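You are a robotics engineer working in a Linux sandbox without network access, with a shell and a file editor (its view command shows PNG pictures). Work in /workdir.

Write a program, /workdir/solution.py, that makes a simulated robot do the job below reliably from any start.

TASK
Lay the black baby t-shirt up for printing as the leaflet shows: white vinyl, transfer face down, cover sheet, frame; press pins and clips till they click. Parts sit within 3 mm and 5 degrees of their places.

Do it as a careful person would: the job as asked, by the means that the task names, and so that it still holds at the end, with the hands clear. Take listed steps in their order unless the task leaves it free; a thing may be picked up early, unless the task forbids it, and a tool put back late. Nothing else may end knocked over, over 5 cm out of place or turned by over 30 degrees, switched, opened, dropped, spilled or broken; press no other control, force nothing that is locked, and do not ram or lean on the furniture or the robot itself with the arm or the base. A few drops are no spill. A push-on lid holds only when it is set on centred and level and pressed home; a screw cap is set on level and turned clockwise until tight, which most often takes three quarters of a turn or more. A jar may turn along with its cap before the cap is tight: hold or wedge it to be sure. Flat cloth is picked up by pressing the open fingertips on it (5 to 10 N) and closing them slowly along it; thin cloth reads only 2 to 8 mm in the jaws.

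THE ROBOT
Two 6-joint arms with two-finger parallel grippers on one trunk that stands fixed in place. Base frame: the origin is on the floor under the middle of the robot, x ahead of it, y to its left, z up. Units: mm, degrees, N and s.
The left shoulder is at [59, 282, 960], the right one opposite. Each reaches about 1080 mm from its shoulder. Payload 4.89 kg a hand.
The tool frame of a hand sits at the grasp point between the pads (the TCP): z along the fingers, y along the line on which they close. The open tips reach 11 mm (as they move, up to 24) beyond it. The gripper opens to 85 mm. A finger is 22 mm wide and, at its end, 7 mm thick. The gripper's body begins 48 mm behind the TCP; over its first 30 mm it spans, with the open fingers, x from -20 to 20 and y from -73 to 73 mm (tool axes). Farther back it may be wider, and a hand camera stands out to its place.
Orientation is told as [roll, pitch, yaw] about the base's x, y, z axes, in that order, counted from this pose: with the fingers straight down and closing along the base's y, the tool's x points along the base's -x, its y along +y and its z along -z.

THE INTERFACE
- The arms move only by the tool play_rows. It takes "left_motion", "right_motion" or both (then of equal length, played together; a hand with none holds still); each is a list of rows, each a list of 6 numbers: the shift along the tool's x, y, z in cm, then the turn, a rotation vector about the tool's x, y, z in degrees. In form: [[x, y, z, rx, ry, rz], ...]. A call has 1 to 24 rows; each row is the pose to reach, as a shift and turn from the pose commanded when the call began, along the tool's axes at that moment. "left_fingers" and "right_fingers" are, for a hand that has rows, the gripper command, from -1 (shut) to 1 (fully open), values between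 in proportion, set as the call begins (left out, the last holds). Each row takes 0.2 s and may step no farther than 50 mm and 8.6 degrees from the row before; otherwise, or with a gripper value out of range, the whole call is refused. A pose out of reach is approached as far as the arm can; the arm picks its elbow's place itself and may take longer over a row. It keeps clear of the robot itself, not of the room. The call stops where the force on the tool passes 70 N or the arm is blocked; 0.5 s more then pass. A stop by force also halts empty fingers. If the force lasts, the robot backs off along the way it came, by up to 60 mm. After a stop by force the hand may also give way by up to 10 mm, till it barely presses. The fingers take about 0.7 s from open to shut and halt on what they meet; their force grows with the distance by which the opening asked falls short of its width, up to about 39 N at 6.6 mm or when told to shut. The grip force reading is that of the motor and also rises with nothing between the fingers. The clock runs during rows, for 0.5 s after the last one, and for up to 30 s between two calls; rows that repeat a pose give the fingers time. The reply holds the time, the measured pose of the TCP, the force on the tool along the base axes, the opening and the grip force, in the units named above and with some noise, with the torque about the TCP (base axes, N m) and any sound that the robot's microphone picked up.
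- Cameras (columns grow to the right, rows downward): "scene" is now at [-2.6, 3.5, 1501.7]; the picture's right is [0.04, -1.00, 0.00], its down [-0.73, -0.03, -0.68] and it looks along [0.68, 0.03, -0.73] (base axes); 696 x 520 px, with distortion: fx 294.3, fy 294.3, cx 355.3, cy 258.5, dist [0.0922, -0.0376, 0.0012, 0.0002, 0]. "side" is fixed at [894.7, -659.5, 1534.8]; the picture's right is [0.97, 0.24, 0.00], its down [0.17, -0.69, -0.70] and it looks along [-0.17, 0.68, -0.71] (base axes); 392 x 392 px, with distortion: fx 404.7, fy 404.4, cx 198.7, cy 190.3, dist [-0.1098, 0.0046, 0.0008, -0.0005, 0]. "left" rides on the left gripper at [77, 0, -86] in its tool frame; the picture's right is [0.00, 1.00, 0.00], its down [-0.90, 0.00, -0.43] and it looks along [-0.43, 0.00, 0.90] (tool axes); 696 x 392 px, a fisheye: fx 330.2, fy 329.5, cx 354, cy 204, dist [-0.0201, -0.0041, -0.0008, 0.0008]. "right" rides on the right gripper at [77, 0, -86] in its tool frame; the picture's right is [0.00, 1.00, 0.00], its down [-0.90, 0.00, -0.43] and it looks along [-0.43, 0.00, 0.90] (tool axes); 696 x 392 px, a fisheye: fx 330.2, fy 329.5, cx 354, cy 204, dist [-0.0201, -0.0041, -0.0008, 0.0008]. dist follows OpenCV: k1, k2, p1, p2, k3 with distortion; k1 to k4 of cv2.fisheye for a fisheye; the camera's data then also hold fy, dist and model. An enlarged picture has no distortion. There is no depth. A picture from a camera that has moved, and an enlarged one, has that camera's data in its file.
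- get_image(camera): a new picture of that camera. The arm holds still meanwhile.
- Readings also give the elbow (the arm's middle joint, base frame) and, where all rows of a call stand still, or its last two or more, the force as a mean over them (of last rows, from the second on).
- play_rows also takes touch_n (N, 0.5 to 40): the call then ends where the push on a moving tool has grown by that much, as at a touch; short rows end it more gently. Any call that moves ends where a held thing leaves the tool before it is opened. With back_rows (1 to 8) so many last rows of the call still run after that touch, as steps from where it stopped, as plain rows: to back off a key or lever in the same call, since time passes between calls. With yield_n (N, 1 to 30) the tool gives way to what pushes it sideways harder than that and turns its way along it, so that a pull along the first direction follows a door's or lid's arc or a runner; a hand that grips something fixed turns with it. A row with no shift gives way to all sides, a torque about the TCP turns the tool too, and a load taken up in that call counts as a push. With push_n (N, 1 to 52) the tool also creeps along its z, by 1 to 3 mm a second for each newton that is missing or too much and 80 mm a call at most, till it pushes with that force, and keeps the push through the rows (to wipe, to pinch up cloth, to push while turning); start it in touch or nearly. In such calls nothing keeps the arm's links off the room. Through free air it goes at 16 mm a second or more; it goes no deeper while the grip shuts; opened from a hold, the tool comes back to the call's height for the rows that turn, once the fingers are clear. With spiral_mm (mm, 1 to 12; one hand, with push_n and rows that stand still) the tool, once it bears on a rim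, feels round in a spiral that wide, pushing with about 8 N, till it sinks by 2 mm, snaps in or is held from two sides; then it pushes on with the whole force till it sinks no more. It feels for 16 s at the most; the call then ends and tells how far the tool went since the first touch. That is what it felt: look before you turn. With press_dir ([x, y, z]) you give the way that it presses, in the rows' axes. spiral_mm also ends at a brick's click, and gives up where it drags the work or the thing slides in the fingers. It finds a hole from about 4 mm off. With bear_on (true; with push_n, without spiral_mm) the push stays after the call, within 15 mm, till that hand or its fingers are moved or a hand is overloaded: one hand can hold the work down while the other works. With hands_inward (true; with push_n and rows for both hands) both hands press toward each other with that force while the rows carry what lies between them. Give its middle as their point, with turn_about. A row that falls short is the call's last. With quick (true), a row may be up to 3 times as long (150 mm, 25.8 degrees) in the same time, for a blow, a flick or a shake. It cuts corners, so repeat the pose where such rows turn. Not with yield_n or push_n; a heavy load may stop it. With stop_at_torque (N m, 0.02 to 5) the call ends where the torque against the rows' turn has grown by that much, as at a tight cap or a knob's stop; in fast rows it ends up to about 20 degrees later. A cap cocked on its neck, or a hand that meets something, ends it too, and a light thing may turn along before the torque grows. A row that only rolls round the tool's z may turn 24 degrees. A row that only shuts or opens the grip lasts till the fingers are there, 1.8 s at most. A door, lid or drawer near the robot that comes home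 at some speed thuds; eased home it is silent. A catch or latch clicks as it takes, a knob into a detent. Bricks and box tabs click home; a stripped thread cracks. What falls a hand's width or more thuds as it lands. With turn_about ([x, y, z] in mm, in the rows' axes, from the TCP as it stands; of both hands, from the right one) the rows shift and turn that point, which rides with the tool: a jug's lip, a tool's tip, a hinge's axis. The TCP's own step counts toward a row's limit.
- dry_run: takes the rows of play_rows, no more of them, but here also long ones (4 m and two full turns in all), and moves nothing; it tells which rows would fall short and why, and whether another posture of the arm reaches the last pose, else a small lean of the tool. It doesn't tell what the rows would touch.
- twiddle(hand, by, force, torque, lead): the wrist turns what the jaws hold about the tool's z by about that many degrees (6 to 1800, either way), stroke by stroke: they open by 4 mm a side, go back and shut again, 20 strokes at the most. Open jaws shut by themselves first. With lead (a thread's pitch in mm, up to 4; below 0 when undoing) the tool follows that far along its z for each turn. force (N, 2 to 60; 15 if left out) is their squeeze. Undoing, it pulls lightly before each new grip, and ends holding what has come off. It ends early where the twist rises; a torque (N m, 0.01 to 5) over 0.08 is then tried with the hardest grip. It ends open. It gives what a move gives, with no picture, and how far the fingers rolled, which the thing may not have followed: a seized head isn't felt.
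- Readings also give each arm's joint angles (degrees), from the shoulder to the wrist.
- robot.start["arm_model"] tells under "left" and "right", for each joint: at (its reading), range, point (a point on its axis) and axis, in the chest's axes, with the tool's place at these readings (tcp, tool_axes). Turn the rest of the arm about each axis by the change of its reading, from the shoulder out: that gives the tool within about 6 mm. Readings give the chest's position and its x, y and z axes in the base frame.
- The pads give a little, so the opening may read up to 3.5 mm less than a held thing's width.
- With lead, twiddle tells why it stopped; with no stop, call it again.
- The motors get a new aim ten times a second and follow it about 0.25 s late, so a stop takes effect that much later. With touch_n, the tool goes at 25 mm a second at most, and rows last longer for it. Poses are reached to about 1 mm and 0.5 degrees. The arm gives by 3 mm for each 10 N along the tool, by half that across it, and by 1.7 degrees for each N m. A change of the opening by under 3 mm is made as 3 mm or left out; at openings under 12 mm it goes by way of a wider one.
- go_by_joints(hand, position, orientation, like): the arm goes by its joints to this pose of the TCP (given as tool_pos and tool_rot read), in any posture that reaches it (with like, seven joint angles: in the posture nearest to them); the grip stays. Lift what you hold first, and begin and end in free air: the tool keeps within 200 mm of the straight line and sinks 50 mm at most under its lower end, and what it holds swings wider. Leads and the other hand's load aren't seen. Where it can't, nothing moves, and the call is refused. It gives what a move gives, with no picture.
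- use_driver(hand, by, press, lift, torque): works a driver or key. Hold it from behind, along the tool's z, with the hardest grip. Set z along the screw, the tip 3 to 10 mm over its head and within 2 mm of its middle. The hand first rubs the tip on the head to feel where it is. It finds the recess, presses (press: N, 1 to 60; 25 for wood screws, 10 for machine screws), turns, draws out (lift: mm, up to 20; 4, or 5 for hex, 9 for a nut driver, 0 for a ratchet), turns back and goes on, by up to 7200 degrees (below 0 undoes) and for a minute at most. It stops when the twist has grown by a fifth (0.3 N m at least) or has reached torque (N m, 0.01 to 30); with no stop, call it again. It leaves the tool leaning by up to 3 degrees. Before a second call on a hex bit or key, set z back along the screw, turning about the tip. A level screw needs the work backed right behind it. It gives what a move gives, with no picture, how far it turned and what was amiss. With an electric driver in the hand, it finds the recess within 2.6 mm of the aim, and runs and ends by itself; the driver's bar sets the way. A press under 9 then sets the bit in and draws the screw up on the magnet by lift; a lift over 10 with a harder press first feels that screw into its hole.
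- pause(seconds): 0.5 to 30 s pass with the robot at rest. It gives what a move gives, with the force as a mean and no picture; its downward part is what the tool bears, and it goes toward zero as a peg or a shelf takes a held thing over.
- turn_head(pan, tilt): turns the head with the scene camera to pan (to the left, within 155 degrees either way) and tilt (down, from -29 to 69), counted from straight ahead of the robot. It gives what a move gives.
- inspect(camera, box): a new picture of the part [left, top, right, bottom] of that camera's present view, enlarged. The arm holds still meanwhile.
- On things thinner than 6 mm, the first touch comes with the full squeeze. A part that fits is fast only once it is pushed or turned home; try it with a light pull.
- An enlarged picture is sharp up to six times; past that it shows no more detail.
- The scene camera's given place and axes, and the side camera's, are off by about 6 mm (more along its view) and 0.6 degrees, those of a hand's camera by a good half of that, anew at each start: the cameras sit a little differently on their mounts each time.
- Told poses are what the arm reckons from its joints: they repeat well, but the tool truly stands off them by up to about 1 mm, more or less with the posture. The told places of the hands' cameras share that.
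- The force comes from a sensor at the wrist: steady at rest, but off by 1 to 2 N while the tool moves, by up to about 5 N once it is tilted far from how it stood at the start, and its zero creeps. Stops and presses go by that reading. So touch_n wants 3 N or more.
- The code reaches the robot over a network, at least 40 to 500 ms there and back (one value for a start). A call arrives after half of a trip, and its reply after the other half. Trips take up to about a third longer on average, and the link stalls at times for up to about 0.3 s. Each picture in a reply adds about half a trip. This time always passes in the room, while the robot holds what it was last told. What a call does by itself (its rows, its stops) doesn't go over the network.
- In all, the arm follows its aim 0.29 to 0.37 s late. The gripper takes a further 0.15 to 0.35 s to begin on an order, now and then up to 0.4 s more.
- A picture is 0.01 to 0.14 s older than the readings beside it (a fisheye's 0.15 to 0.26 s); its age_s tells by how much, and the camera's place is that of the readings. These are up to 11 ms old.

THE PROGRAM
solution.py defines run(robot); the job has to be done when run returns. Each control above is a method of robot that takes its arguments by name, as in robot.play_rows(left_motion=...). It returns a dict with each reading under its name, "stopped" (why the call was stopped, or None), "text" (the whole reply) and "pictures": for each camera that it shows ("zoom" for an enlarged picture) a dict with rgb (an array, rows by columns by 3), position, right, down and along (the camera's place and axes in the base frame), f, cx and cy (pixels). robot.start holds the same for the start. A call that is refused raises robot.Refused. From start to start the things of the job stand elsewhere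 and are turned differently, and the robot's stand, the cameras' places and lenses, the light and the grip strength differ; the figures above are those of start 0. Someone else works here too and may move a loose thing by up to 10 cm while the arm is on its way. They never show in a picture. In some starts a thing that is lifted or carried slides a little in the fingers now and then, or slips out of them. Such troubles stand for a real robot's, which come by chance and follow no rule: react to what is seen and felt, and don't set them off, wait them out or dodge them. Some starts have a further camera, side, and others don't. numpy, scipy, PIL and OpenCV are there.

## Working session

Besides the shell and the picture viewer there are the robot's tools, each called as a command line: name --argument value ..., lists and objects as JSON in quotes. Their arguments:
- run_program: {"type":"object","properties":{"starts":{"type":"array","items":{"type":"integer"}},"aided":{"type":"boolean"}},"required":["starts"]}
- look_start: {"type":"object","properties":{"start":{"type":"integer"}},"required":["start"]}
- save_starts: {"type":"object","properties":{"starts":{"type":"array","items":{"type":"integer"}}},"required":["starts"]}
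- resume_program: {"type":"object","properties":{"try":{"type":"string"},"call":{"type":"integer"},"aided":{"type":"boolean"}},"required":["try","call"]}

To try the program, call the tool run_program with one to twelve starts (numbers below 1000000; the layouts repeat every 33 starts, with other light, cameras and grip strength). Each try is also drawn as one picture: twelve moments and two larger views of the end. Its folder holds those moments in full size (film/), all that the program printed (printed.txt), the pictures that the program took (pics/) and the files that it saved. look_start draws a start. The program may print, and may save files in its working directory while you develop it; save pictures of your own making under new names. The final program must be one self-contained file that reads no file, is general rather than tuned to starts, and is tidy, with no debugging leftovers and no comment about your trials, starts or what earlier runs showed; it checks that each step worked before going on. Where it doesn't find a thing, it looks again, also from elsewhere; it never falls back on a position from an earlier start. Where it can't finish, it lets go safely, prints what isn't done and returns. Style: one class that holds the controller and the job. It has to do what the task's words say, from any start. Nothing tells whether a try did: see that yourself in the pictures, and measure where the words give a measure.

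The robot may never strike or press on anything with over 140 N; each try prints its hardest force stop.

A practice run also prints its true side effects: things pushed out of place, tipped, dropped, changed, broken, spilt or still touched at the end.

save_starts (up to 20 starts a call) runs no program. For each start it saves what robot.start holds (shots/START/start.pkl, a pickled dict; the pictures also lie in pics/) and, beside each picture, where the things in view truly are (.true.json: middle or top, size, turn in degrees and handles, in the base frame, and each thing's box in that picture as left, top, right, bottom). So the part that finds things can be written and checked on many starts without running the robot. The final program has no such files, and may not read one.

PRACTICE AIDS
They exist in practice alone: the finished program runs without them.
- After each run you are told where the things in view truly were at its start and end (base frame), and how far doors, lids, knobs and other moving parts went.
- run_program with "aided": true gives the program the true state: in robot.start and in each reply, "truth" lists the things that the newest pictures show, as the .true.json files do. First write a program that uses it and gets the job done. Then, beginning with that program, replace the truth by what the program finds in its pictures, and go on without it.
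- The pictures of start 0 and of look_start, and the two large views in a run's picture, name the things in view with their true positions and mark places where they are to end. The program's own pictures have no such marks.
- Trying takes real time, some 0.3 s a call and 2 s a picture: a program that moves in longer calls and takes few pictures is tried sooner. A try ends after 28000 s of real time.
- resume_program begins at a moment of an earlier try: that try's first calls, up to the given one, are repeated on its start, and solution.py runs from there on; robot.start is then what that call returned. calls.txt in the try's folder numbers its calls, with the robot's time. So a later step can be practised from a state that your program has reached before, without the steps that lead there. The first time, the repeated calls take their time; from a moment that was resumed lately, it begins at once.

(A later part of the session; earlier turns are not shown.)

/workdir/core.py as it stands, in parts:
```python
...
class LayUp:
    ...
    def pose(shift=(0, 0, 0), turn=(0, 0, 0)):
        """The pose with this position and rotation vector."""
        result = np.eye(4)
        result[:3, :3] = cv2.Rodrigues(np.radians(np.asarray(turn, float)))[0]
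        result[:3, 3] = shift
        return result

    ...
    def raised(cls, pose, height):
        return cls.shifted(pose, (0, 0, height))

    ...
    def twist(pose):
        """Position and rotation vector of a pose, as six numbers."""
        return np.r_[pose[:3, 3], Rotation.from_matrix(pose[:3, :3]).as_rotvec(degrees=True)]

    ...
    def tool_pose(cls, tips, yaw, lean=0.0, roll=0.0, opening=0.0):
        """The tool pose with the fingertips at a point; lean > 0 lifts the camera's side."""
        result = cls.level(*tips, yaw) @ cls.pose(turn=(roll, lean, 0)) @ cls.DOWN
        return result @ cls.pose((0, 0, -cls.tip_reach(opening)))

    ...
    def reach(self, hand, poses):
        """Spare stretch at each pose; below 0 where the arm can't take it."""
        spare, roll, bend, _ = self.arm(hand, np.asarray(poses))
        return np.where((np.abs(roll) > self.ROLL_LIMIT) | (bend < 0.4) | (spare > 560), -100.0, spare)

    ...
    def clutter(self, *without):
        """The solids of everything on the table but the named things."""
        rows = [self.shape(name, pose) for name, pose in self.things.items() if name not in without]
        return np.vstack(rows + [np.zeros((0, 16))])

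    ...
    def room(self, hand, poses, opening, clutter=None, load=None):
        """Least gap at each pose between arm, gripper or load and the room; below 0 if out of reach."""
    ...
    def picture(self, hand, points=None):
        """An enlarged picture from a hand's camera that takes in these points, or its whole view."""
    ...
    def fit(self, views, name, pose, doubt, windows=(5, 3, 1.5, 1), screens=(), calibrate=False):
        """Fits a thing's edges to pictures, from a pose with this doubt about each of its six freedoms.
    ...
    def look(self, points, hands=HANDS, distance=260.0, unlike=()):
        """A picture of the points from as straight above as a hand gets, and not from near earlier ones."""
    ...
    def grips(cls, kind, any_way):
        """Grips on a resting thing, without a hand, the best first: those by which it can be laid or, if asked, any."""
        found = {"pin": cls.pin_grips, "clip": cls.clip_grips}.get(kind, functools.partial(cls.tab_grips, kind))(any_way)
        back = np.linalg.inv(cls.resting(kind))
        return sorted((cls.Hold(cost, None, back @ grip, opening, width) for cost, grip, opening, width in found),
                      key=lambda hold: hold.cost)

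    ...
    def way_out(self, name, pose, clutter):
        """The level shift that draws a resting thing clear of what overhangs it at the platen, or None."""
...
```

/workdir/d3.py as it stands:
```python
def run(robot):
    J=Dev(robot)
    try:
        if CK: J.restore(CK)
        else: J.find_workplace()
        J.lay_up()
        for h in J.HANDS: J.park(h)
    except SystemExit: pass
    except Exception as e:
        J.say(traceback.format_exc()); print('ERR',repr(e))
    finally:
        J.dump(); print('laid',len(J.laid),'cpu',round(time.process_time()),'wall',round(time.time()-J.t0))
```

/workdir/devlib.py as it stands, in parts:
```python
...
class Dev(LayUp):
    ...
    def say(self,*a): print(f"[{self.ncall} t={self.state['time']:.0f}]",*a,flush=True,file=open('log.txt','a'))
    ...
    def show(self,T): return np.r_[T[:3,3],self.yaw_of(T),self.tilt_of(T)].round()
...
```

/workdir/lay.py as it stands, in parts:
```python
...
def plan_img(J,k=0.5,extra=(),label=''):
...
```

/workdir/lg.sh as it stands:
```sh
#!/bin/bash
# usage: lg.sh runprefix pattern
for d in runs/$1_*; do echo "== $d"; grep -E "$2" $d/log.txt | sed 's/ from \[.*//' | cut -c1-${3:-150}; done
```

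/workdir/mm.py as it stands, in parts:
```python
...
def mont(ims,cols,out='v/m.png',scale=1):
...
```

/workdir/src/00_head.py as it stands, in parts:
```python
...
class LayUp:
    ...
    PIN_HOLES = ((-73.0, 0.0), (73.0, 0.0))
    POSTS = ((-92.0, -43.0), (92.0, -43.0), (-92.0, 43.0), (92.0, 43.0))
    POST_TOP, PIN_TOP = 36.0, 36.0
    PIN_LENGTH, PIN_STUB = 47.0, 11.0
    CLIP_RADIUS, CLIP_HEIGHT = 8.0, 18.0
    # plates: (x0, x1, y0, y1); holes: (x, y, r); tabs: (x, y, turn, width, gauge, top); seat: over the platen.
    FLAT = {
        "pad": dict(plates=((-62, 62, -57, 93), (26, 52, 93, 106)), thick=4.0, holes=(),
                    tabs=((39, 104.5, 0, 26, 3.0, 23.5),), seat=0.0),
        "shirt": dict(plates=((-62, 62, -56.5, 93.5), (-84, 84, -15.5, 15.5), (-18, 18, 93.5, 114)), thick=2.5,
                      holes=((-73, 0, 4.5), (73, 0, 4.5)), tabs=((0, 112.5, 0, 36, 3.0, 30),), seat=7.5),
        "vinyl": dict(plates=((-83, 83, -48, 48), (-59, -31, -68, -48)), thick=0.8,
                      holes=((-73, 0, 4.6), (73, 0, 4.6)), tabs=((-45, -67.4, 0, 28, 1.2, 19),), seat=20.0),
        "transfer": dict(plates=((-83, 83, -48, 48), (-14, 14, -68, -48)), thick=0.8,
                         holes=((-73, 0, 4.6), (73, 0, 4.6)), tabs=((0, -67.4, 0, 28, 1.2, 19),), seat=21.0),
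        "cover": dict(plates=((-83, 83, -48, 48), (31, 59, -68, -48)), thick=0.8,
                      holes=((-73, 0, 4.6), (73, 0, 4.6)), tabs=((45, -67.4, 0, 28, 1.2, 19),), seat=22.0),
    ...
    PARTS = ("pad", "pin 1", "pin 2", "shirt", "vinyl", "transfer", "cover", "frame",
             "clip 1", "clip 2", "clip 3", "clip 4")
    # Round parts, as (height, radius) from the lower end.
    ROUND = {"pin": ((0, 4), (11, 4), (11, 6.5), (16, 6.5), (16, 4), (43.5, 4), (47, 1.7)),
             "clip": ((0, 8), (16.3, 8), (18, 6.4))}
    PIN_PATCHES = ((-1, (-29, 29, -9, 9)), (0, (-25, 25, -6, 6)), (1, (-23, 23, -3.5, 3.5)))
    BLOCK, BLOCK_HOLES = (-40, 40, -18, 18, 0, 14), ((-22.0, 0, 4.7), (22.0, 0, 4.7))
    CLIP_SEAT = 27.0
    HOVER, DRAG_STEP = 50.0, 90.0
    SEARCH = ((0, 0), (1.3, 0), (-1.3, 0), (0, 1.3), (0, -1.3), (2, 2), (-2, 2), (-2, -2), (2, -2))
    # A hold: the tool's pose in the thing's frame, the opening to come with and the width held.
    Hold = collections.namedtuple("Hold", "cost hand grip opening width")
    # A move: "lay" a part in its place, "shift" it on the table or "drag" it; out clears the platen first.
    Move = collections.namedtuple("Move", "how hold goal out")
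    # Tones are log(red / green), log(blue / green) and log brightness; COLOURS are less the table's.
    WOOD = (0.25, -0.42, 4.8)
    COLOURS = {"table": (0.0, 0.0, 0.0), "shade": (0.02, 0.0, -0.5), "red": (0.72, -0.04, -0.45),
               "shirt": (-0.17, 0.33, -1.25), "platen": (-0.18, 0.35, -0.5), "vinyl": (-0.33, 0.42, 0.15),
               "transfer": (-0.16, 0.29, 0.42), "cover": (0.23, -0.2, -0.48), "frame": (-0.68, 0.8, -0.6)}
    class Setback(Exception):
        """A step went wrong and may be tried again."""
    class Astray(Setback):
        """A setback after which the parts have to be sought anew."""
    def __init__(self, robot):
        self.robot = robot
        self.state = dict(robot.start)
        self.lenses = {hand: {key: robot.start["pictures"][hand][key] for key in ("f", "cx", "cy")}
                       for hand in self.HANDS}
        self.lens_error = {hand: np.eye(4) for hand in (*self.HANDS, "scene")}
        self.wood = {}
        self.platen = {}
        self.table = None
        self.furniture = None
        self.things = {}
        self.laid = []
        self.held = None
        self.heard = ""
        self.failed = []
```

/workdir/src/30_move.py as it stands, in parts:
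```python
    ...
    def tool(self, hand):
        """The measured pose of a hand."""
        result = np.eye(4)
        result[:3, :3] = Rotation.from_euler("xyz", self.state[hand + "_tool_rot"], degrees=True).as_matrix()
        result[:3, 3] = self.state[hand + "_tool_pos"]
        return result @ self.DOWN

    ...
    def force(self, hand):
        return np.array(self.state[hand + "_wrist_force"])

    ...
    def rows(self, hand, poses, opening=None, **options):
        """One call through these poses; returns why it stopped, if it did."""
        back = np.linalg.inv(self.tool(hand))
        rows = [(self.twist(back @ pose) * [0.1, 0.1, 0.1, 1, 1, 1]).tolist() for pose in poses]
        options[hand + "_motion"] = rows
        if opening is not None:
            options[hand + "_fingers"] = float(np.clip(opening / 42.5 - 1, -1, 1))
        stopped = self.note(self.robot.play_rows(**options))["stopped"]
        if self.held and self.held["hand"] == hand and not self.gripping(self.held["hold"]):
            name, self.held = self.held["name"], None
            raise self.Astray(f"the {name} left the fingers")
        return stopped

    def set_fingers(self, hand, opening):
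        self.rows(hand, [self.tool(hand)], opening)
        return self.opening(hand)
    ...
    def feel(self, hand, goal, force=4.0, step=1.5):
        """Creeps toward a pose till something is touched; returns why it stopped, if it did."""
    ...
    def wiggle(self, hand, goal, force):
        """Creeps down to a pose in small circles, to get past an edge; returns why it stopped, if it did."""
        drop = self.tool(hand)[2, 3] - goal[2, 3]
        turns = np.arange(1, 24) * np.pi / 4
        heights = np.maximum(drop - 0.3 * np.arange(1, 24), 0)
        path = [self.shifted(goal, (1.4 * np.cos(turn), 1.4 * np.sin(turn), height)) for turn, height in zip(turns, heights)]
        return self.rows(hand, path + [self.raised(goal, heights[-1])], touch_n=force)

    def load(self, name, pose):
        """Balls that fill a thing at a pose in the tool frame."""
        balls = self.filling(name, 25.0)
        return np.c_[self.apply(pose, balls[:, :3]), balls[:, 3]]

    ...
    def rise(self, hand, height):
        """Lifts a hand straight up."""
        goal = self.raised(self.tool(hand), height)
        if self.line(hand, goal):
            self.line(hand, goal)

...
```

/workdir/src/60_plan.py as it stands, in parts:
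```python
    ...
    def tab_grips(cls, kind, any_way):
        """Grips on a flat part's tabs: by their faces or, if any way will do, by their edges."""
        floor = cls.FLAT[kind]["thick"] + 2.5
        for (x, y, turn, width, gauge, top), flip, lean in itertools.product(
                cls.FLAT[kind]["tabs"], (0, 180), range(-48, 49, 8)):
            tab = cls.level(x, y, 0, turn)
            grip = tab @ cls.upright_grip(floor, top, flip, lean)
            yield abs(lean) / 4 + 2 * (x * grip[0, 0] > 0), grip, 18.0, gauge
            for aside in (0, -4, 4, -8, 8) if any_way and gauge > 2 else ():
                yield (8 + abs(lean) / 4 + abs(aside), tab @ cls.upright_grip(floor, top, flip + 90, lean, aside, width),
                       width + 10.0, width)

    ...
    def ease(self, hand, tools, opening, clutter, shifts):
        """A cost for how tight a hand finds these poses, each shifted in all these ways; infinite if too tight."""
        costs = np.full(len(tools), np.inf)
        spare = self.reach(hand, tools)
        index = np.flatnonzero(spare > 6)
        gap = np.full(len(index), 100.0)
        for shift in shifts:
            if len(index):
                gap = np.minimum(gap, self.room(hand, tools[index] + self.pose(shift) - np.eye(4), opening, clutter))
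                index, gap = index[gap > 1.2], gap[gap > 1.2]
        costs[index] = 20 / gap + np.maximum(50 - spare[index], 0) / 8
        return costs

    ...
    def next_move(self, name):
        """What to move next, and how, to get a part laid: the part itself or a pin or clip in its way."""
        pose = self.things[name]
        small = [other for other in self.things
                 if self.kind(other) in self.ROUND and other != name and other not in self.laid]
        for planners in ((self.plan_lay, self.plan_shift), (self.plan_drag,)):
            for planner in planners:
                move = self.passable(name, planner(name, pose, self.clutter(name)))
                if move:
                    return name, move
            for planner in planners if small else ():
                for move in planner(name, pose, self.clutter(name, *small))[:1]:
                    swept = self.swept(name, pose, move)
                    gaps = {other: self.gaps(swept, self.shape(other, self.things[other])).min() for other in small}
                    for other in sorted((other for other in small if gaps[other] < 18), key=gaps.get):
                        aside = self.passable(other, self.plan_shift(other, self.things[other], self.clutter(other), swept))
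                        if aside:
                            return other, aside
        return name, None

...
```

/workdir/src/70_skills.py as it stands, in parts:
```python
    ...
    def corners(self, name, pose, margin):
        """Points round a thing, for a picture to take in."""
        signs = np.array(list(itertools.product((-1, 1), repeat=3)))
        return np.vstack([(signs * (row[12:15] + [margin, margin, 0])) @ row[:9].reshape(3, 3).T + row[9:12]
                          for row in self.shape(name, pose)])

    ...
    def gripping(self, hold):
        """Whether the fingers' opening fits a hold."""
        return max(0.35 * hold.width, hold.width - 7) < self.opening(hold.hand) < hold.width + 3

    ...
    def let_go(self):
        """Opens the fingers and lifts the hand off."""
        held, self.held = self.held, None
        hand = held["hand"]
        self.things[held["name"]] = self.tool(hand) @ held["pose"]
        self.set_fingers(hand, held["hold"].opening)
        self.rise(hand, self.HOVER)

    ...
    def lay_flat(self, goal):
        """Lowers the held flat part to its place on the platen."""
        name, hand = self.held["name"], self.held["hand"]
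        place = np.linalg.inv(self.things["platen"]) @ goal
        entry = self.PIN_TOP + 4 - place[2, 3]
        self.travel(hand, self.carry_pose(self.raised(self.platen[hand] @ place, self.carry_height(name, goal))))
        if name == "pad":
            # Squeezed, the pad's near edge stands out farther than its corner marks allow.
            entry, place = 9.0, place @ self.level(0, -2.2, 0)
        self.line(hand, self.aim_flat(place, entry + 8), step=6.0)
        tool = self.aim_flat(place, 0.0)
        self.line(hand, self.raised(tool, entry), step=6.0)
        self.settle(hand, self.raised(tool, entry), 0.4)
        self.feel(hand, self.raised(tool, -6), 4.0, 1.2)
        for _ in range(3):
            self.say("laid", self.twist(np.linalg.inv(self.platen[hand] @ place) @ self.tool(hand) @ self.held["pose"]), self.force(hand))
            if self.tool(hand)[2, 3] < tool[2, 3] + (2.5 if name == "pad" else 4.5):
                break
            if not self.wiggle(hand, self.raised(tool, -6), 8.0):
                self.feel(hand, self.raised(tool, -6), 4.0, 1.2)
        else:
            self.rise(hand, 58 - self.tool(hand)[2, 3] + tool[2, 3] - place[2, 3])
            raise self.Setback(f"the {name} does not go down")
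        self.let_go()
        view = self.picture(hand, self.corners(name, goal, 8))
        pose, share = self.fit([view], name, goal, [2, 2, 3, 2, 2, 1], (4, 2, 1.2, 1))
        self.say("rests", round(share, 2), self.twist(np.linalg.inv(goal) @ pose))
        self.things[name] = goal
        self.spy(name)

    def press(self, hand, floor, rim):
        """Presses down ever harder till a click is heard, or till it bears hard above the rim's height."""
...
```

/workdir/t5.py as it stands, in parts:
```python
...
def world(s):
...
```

```bash
cd /workdir && cat off.py t5.py t6.py mm.py | head -120
```

```text
from core import *
import pickle
from mm import mont
class Fake:
    def __init__(s,start): s.start=start
def job(s=0): return LayUp(Fake(pickle.load(open(f'shots/{s}/start.pkl','rb'))))
def oldview(l,opening=85):
    P=l['pic']; told=np.eye(4); told[:3,:3]=Rotation.from_matrix(np.array([P['right'],P['down'],P['along']]).T).as_matrix(); told[:3,3]=P['position']
    T=np.eye(4); T[:3,3],T[:3,:3]=l['pose']
    return dict(hand=l['h'],told=told,f=P['f'],centre=np.array([P['cx'],P['cy']]),tones=LayUp.tones(P['rgb']),tool=T,opening=opening,rgb=P['rgb'])
def draw(J,v,name,pose,window=1.5,screens=(),crop=True,size=600,gain=True):
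    own,px,n,st=J.trace(v,name,pose,window,screens); at,d=J.project(v,J.apply(pose,own))
    e=np.sum((at-px)*n,1)*d/v['f']
    im=v['rgb']; lo=np.zeros(2); k=1.
    if crop and len(at):
        c=(at.min(0)+at.max(0))/2; h=np.ptp(at,axis=0).max()/2*1.15+4; lo=c-h; k=size/(2*h)
        im=cv2.warpAffine(im,np.array([[k,0,-k*lo[0]],[0,k,-k*lo[1]]]),(size,size),flags=cv2.INTER_CUBIC)
    if gain: im=np.clip(255*(im/max(np.percentile(im,97),1)*.9)**.8,0,255).astype(np.uint8)
    im=np.ascontiguousarray(im)
    for a,ee,s in zip((at-lo)*k,e,st): cv2.circle(im,tuple((a*16).astype(int)),14,(0,255,0) if abs(ee)<.5 and s>.3 else (255,0,255),-1,cv2.LINE_AA,4)
    return im
np.set_printoptions(suppress=True,precision=2,linewidth=150)
def load(run,which=None):
    L=pickle.load(open(f'runs/{run}/log.pkl','rb')); J=job(0)
    J.lens_error.update(L['lens_error']); J.platen=L['platen']; J.wood=L['wood']; J.things=dict(L['things']); J.laid=L['laid']
    if L['table'] is not None: J.set_table(L['table'])
    for v in L['views']:
        if 'jpg' in v: v['rgb']=cv2.imdecode(v.pop('jpg'),1)
        if which is not None and not which(v): continue
        v['tones']=LayUp.tones(v['rgb'])
        v['fingers']=np.zeros(v['rgb'].shape[:2],np.uint8) if v['tool'] is None else J.finger_mask(v,v['tool'],v['opening'])
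    return J,L['views']
def sceneview(s):
    P=pickle.load(open(f'shots/{s}/start.pkl','rb'))['pictures']['scene']
    K=np.array([[P['f'],0,P['cx']],[0,P['f'],P['cy']],[0,0,1]]); rgb=cv2.undistort(P['rgb'],K,np.array(P['dist']))
    told=np.eye(4); told[:3,:3]=Rotation.from_matrix(np.array([P['right'],P['down'],P['along']]).T).as_matrix(); told[:3,3]=P['position']
    return dict(hand='scene',told=told,f=P['f'],centre=np.array([P['cx'],P['cy']]),tones=LayUp.tones(rgb),fingers=np.zeros(rgb.shape[:2],np.uint8),rgb=rgb)
def show(T): return np.r_[T[:3,3],LayUp.yaw_of(T),LayUp.tilt_of(T)]
def rgbplan(J,views,middle,half,step,screens=()):
    vs=[dict(v,tones=v['rgb'].astype(np.float32),wood=np.zeros(3)) for v in views]
    g,t,s=J.plan_view(vs,middle,half,step,screens); return g,np.clip(t,0,255).astype(np.uint8)
def truth(s):
    import json,glob
    out=[]
    for f in glob.glob(f'shots/{s}/**/*.true.json',recursive=True):
        d=json.load(open(f)); d=d if isinstance(d,list) else d.get('things',d)
        for t in d:
            if not any(t['name']==o['name'] and t.get('centre')==o.get('centre') for o in out): out.append(t)
    return out
from t4 import *
def world(s):
    J=job(s); tr=truth(s); b=[t for t in tr if t['name']=='pin block']
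    c=np.array(b[0]['centre'])-[600,265,727] if b else None
    J.set_platen(J.level(732+c[0],50+c[1],742,-90)); n={'pin':0,'clip':0}
    rng=np.random.default_rng(s)
    for t in tr:
        if t['name'] not in NM: continue
        k,o=NM[t['name']]
        if k in n:
            n[k]+=1; J.things[f'{k} {n[k]}']=J.level(*t['centre'][:2],720) if k=='clip' else J.lying_pin(t['centre'],t['yaw'])
        else: J.things[k]=J.level(*t['centre'][:2],720,t['yaw'])@J.level(0,-o,0)
    return J
if __name__=='__main__':
  for s in range(20):
    J=world(s); out=[]; t=time.time()
    for name in J.PARTS:
        if name not in J.things: out.append(name+'?'); continue
        G=J.places(name); r=J.plan(name,J.things[name],G)
        if r is None: out.append(name.upper()+':NONE'); J.things[name]=G[0]
        else:
            h,T,g=r; sl=np.degrees(np.arcsin(T[2,0])); out.append(f"{name[:3]}:{h[0]}{sl:.0f}"); J.things[name]=g
        J.laid.append(name)
    print(s,' '.join(out),f'{time.time()-t:.0f}s',flush=True)
from lay import *
def simulate(J,ims=None,label=''):
    out=[]; ok=True
    rest={h:J.tool_pose((420,400*J.SIDE[h],1040),0) for h in J.HANDS}; J.tool=lambda h:rest[h]
    def do(n,m,t):
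        T=J.things[n]@m.hold.grip; sl=np.degrees(np.arcsin(T[2,0]))
        if m.how!='lay' or m.hold.cost>18 or t>5: out.append(f"{n}:{m.how}:{m.hold.hand[0]}{sl:.0f}/w{m.hold.width:.0f}/c{m.hold.cost:.0f}"+(f"/out{np.linalg.norm(m.out):.0f}" if np.any(m.out) else '')+(f'({t:.0f}s)' if t>5 else ''))
        J.things[n]=m.goal
    for name in J.PARTS:
        if name in('pad','shirt'):
            for c in J.hemmed_in():
                m=J.passable(c,J.plan_shift(c,J.things[c],J.clutter(c))); out.append('hem')
                if m: do(c,m,0)
        for step in range(10):
            t=time.time(); n,m=J.next_move(name); t=time.time()-t
            if m is None:
                out.append(f'{name.upper()}:NONE'); ok=False
                if ims is not None: ims.append(plan_img(J,label=f'{label} {n} NONE'))
                J.things[name]=J.places(name)[0]; break
            do(n,m,t)
            if m.how=='lay': break
        else: out.append(name+':LOOP'); ok=False; J.things[name]=J.places(name)[0]
        J.laid.append(name)
    return ok,out
if __name__=='__main__':
    ims=[]
    for s in map(int,sys.argv[1:]):
        t=time.time(); ok,out=simulate(world(s),ims,str(s)); print(s,'OK' if ok else 'FAIL',' '.join(out),f'{time.time()-t:.0f}s',flush=True)
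    if ims: mont(ims[:25],5,out=f'v/p{sys.argv[1]}.png')
import sys,numpy as np,cv2
from PIL import Image
def mont(ims,cols,out='v/m.png',scale=1):
    ims=[np.array(Image.open(i).convert('RGB')) if isinstance(i,str) else i for i in ims]
    ims=[np.dstack([i]*3) if i.ndim==2 else i for i in ims]
    if scale!=1: ims=[cv2.resize(i,None,fx=scale,fy=scale,interpolation=cv2.INTER_AREA if scale<1 else cv2.INTER_CUBIC) for i in ims]
    H=max(i.shape[0] for i in ims);W=max(i.shape[1] for i in ims)
    rows=(len(ims)+cols-1)//cols
    M=np.zeros((rows*H,cols*W,3),np.uint8)
    for k,i in enumerate(ims): M[k//cols*H:k//cols*H+i.shape[0],k%cols*W:k%cols*W+i.shape[1]]=i
    Image.fromarray(M).save(out)
if __name__=='__main__':
    mont(sys.argv[3:],int(sys.argv[1]),scale=float(sys.argv[2]))
```

```bash
cd /workdir && ./lg.sh 023 "SETBACK|>>|MOVE|Error" 100 | grep -v "heard: snap" | awk '{ $1="";$2=""; print }' | cut -c1-60 | tr '\n' ';' | sed 's/;  ;/\n/g' | sed 's/  */ /g' | cut -c1-900; grep -A12 "94 t=218" runs/025_start40/log.txt | cut -c1-200
```

```text
 ; ; ; ; ; ; ; ;
[94 t=218]       true-model pad [-0.1  0.6 -0.7] tilt 0 0 yaw -90.0 -90
[94 t=218] MOVE pad lay right lean -24.0 w 3.0 out [0. 0. 0.] from [761. 152. 721. -90.   0.] goal [782. -50. 743. -90.   0.]
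[99 t=234] remeasure pad 0.82 [ 0.45 -0.37  0.91 -0.    0.   -0.26]
[101 t=241] down False [ 0.27 -0.04 -0.44] [-1.4  0.1  0.3]
[102 t=242] width 3.2 33.2 [-1.9  0.   0.5]
[104 t=246] lifted 3.2 [-1.4  0.2 -1.2] [-0.04, -0.23, -0.1]
[105 t=246]       true-model pad [ 0.3  0.3 -2. ] tilt 0 0 yaw -90.0 -90
[105 t=246] hold 0.97 [ 1.15  0.    0.04 -0.19 -0.27  0.17]
[106 t=248]    >> stopped in row 5 (right hand): the held thing left the tool; the commanded pose is now the measured one 85.1 0.0
[106 t=248] SETBACK the pad left the fingers
[106 t=248] == c3 0
[123 t=290] stock [] {'platen': [782.0, -50.0], 'pad': [784.0, 118.0], 'shirt': [1007.0, 198.0], 'vinyl': [846.0, -288.0], 'transfer': [989.0, -272.0], 'cover': [702.0, -270.0], 'frame': [957.0, -65.0
[123 t=290] == c4 0
[127 t=312]       true-model pad [ 0.1  0.4 -0.8] tilt 0 0 yaw -90.0 -89grep: runs/023_start33/log.txt: No such file or directory
grep: runs/023_start34/log.txt: No such file or directory
grep: runs/023_start35/log.txt: No such file or directory
grep: runs/023_start36/log.txt: No such file or directory
grep: runs/023_start37/log.txt: No such file or directory
grep: runs/023_start38/log.txt: No such file or directory
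grep: runs/023_start39/log.txt: No such file or directory
grep: runs/023_start40/log.txt: No such file or directory
```

```bash
cd /workdir && ls runs/023_start33 runs/025_start33 | head -30; for d in runs/023_*; do echo "== $d"; grep -E "SETBACK|left the|MOVE|Setback|ERR" $d/printed.txt | sed 's/^\[[^]]*\] //; s/ lean.*//' | tr '\n' ';' | cut -c1-600; echo; done
```

```text
runs/023_start33:
calls.txt
film
film.png
log.pkl
pics
printed.txt
solution.py

runs/025_start33:
calls.txt
film
film.png
log.pkl
log.txt
pics
printed.txt
solution.py
== runs/023_start33
MOVE pad shift left;SETBACK the pad is not in the fingers as it should be;MOVE pad shift left;SETBACK the pad is not in the fingers as it should be;MOVE pad drag left;MOVE pad drag left;MOVE pad drag left;MOVE pad drag left;MOVE pad drag left;MOVE pad drag left;MOVE pad drag left;MOVE pad drag left;MOVE pad drag left;MOVE pad drag left;MOVE pad drag left;MOVE pad drag left;MOVE pad drag left;MOVE pad drag left;MOVE pad drag left;MOVE pad drag left;MOVE pad drag left;MOVE pad drag left;MOVE pad drag left;MOVE pad drag left;MOVE pad drag left;MOVE pad drag left;MOVE pad drag left;MOVE pad drag l

== runs/023_start34
MOVE pad lay right;MOVE pin 1 lay right;MOVE pin 2 drag left;MOVE pin 2 drag left;MOVE pin 2 drag left;MOVE pin 2 drag left;MOVE pin 2 drag left;MOVE pin 2 drag left;MOVE pin 2 drag left;SETBACK no way was found to take the pin 2;MOVE pin 2 drag left;MOVE pin 2 drag left;SETBACK no way was found to take the pin 2;SETBACK no way was found to take the pin 2;SETBACK no way was found to take the pin 2;SETBACK no way was found to take the pin 2;

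== runs/023_start35
MOVE pad lay left;MOVE pin 1 lay right;MOVE pin 2 shift left;

== runs/023_start36
MOVE pad lay left;SETBACK the pin 2 could not be measured;MOVE pin 1 lay right;SETBACK the pin 2 could not be measured;SETBACK the pin 2 could not be measured;SETBACK the pin 2 could not be measured;MOVE pin 2 shift left;   >> stopped in row 17 (left hand): the held thing left the tool; the commanded pose is now the measured one 0.0 85.3;SETBACK the pin 2 left the fingers;RuntimeError: the pin 2 left the fingers;

== runs/023_start37
MOVE pad drag left;MOVE pad drag left;MOVE pad drag left;MOVE pad drag left;MOVE pad drag left;MOVE pad drag left;MOVE pad drag left;MOVE pad drag left;MOVE pad drag left;MOVE pad drag left;MOVE pad drag left;MOVE pad drag left;MOVE pad drag left;MOVE pad drag left;MOVE pad drag left;MOVE pad drag left;MOVE pad drag left;MOVE pad drag left;MOVE pad drag left;MOVE pad drag left;MOVE pad drag left;MOVE pad drag left;MOVE pad drag left;MOVE pad drag left;MOVE pad drag left;MOVE pad drag left;MOVE pad drag left;SETBACK the pad is not where it was;MOVE pad lay right;MOVE pin 2 lay right;MOVE pin 1 

== runs/023_start38
MOVE pad lay right;MOVE pin 2 lay right;MOVE pin 1 shift left;MOVE pin 1 lay left;MOVE shirt shift left;MOVE shirt lay right;MOVE vinyl lay right;MOVE transfer lay right;MOVE cover lay left;MOVE frame lay right;MOVE clip 2 lay right;MOVE clip 1 lay left;MOVE clip 4 lay left;MOVE clip 3 lay right;

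== runs/023_start39
MOVE pad lay right;MOVE pin 1 drag left;SETBACK the fingertips did not land on the pin 1;MOVE pin 1 shift left;MOVE pin 1 lay right;SETBACK the pin 2 could not be measured;MOVE pin 2 shift right;MOVE pin 2 lay right;MOVE shirt drag right;MOVE shirt drag left;   >> stopped in row 3 (left hand): the held thing left the tool; the commanded pose is now the measured one 44.7 44.4;MOVE shirt lay right;MOVE vinyl lay right;MOVE transfer lay right;MOVE cover lay right;MOVE frame lay right;MOVE clip 2 lay left;MOVE clip 3 lay left;MOVE clip 4 lay right;MOVE clip 1 lay right;

== runs/023_start40
MOVE pad lay right;MOVE pin 1 lay right;MOVE pin 2 shift left;SETBACK the pin 2 is not where it was;MOVE pin 2 shift left;SETBACK the pin 2 is not where it was;MOVE pin 2 shift left;SETBACK the pin 2 is not where it was;MOVE pin 2 shift left;SETBACK the pin 2 is not where it was;MOVE pin 2 shift left;SETBACK the pin 2 is not where it was;
```

```bash
cd /workdir && cat lay.py | head -40; cat > t7.py <<'E'
from lay import *
J,V=load('025_start37',lambda v:False)
rest={h:J.tool_pose((420,400*J.SIDE[h],1040),0) for h in J.HANDS}; J.tool=lambda h:rest[h]
print({n:show(p).round(1) for n,p in J.things.items()})
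W=world(4); print(show(W.things['pad']),show(W.things['platen']))
name='pad'; pose=J.things[name]; cl=J.clutter(name)
print('out',J.way_out(name,pose,cl))
G=J.grips('pad',True)
res=[]
for h in J.HANDS:
  for g in G:
    r=J.room(h,[pose@g.grip],g.opening,cl)[0]; res.append((round(r,1),h,g.cost,g.width,J.twist(g.grip)[:3].round(1),round(J.reach(h,[pose@g.grip])[0])))
res.sort(key=lambda r:-r[0])
for r in res[:10]: print(r)
mont([plan_img(J,label='37')],1)
E
python3 t7.py
```

```text
from t5 import *
COL={'pad':(200,60,40),'shirt':(30,30,30),'vinyl':(130,170,220),'transfer':(240,240,240),'cover':(140,90,50),'frame':(20,60,200),'pin':(120,120,120),'clip':(255,0,0),'block':(200,150,60),'platen':(90,90,100)}
def plan_img(J,k=0.5,extra=(),label=''):
    W,H=int(760*k),int(640*k); im=np.full((H,W,3),(225,200,160),np.uint8); c=J.table[:3,3]
    def px(p): return np.int32(np.c_[W/2-(p[:,1]-c[1])*k, H/2-(p[:,0]-c[0])*k]*16)
    def solid(r,col,fill=True):
        cs=(np.array(list(itertools.product((-1,1),repeat=3)))*r[12:15])@r[:9].reshape(3,3).T+r[9:12]
        h=cv2.convexHull(px(cs))
        if fill: cv2.fillConvexPoly(im,h,col,cv2.LINE_AA,4)
        else: cv2.polylines(im,[h],True,col,1,cv2.LINE_AA,4)
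    for r in J.furniture: solid(r,(170,170,170))
    for n,p in J.things.items():
        for i,r in enumerate(J.shape(n,p)):
            kind=J.kind(n); tab=kind in J.FLAT and r[14]>8
            solid(r,(0,200,0) if tab else COL[kind])
    for n,p in extra:
        for r in J.shape(n,p): solid(r,(255,0,255),False)
    cv2.putText(im,label,(4,16),0,.55,(0,0,0),1,cv2.LINE_AA)
    return im
if __name__=='__main__':
    ims=[]
    for s in range(20):
        J=world(s); ims.append(plan_img(J,label=f'{s}: {J.table[0,3]-108:.0f},{J.table[1,3]:.0f}'))
    mont(ims,5)
{'platen': array([732.4, -49. , 742.1, -89.8,   0. ]), 'pad': array([ 751.7,  166.4,  720.5, -175.5,    0. ]), 'shirt': array([952.2, 150.4, 720.1,   5.3,   0. ]), 'vinyl': array([ 799.4, -257.5,  720.9,  -85.5,    0. ]), 'transfer': array([ 939.6, -272. ,  720.6,  -91.6,    0. ]), 'cover': array([ 654.2, -280.3,  719.8,  -88.2,    0. ]), 'frame': array([897.9, -49.6, 720.1,  85.6,   0. ]), 'clip 1': array([585.2,  96.9, 720.1,   0. ,   0. ]), 'clip 2': array([ 557.4, -187.2,  720.1,    0. ,    0. ]), 'clip 3': array([608.5, 253.4, 720.1,   0. ,   0. ]), 'clip 4': array([ 604.8, -139.7,  720.1,   -0. ,    0. ]), 'pin 1': array([617.3, -77.4, 728. ,  47.5,  95.1]), 'pin 2': array([ 650.7,  120.4,  728. , -123.5,   95.1]), 'block': array([599.8, 166.1, 720.1, -89.9,   0. ])}
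[ 752.29  166.44  720.   -176.      0.  ] [732. -50. 742. -90.   0.]
out [0. 0. 0.]
(np.float64(0.8), 'left', 16.0, 26, array([39. , 96.5, 30.5]), 173)
(np.float64(0.8), 'left', 16.0, 26, array([39. , 96.5, 30.5]), 173)
(np.float64(0.8), 'right', 16.0, 26, array([39. , 96.5, 30.5]), 101)
(np.float64(0.8), 'right', 16.0, 26, array([39. , 96.5, 30.5]), 101)
(np.float64(0.6), 'left', 18.0, 26, array([39. , 94.2, 31.8]), 193)
(np.float64(0.6), 'left', 18.0, 26, array([39. , 94.2, 31.8]), 193)
(np.float64(0.6), 'right', 18.0, 26, array([39. , 94.2, 31.8]), 80)
(np.float64(0.6), 'right', 18.0, 26, array([39. , 94.2, 31.8]), 80)
(np.float64(0.3), 'right', 24.0, 26, array([39. , 87.3, 32.7]), 15)
(np.float64(0.3), 'right', 24.0, 26, array([39. , 87.3, 32.7]), 15)
```

View /workdir/v/m.png

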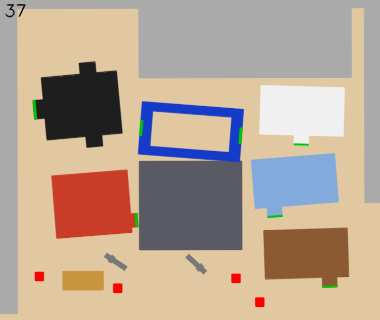

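```bash
cd /workdir && python3 - <<'E'
import re
def sub(f,a,b,n=1):
    s=open(f).read(); assert s.count(a)>=1,(f,a); open(f,'w').write(s.replace(a,b) if n==0 else s.replace(a,b,n))
sub('src/00_head.py','3.0, 23.5),), seat=0.0)','3.0, 23.5),), seat=1.2)')
sub('src/00_head.py','        self.failed = []\n','        self.failed = []\n        self.margin = self.MARGINS[0]\n')
sub('src/00_head.py','    HOVER, DRAG_STEP = 50.0, 90.0\n','    HOVER, DRAG_STEP = 50.0, 90.0\n    MARGINS = (1.2, 0.2)  # the room that the fingers are given: as a rule, and where nothing else will do\n')
sub('src/60_plan.py','(0, -4, 4, -8, 8) if any_way','(0, -4, 4, -8, 8, -9.5, 9.5) if any_way')
sub('src/60_plan.py','index, gap = index[gap > 1.2], gap[gap > 1.2]','index, gap = index[gap > self.margin], gap[gap > self.margin]')
sub('src/60_plan.py','''        for planners in ((self.plan_lay, self.plan_shift), (self.plan_drag,)):
''','''        for margin, planners in itertools.product(self.MARGINS, ((self.plan_lay, self.plan_shift), (self.plan_drag,))):
            self.margin = margin
''')
sub('src/30_move.py','''        if self.held and self.held["hand"] == hand and not self.gripping(self.held["hold"]):
            name, self.held = self.held["name"], None
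            raise self.Astray(f"the {name} left the fingers")
''','''        held = self.held
        if held and held["hand"] == hand and ("left the tool" in (stopped or "") or not self.gripping(held["hold"])):
            self.held = None
            self.say("dropped at", self.show(self.tool(hand) @ held["pose"]))
            raise self.Astray(f"the {held['name']} left the fingers")
''')
sub('src/70_skills.py','''        self.feel(hand, self.raised(tool, -6), 4.0, 1.2)
        for _ in range(3):
            self.say("laid", self.twist(np.linalg.inv(self.platen[hand] @ place) @ self.tool(hand) @ self.held["pose"]), self.force(hand))
            if self.tool(hand)[2, 3] < tool[2, 3] + (2.5 if name == "pad" else 4.5):
                break
            if not self.wiggle(hand, self.raised(tool, -6), 8.0):
                self.feel(hand, self.raised(tool, -6), 4.0, 1.2)
        else:
            self.rise(hand, 58 - self.tool(hand)[2, 3] + tool[2, 3] - place[2, 3])
            raise self.Setback(f"the {name} does not go down")
        self.let_go()
        view = self.picture(hand, self.corners(name, goal, 8))
        pose, share = self.fit([view], name, goal, [2, 2, 3, 2, 2, 1], (4, 2, 1.2, 1))
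        self.say("rests", round(share, 2), self.twist(np.linalg.inv(goal) @ pose))
''','''        self.feel(hand, self.raised(tool, -6), 4.0, 1.2)
        for _ in range(4):
            self.say("laid", self.twist(np.linalg.inv(self.platen[hand] @ place) @ self.tool(hand) @ self.held["pose"]), self.force(hand))
            if self.tool(hand)[2, 3] < tool[2, 3] + 4.5:
                break
            if not self.wiggle(hand, self.raised(tool, -6), 8.0):
                self.feel(hand, self.raised(tool, -6), 4.0, 1.2)
        else:
            self.rise(hand, 58 - self.tool(hand)[2, 3] + tool[2, 3] - place[2, 3])
            raise self.Setback(f"the {name} does not go down")
        self.let_go()
        goal = self.platen[hand] @ np.linalg.inv(self.things["platen"]) @ goal
        views = [self.picture(hand, self.corners(name, goal, 8))]
        views.append(self.look(self.corners(name, goal, 8), (hand,), 220.0, views))
        for some in (views[:1], views):  # dev
            pose, share = self.fit(some, name, goal, [2, 2, 3, 2, 2, 1], (4, 2, 1.2, 1))
            self.say("rests", round(share, 2), self.twist(np.linalg.inv(goal) @ pose))
''')
E
./build.sh d3.py && time python3 t6.py 4 && python3 - <<'E'
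from lay import *
J,V=load('025_start37',lambda v:False)
rest={h:J.tool_pose((420,400*J.SIDE[h],1040),0) for h in J.HANDS}; J.tool=lambda h:rest[h]
n,m=J.next_move('pad'); print(n,m.how,m.hold.cost,J.twist(m.hold.grip),J.margin)
E
```

```text
4 OK pad:shift:r0/w26/c25 pin 1:shift:l-0/w13/c2 shirt:drag:l36/w0/c7 shirt:shift:l-8/w36/c11(8s) 29s
pad shift 28.321991765859668 [ 39.    95.    30.53 127.28 127.28   0.  ] 1.2
real	0m30.132s
user	0m29.035s
sys	0m0.769s
```

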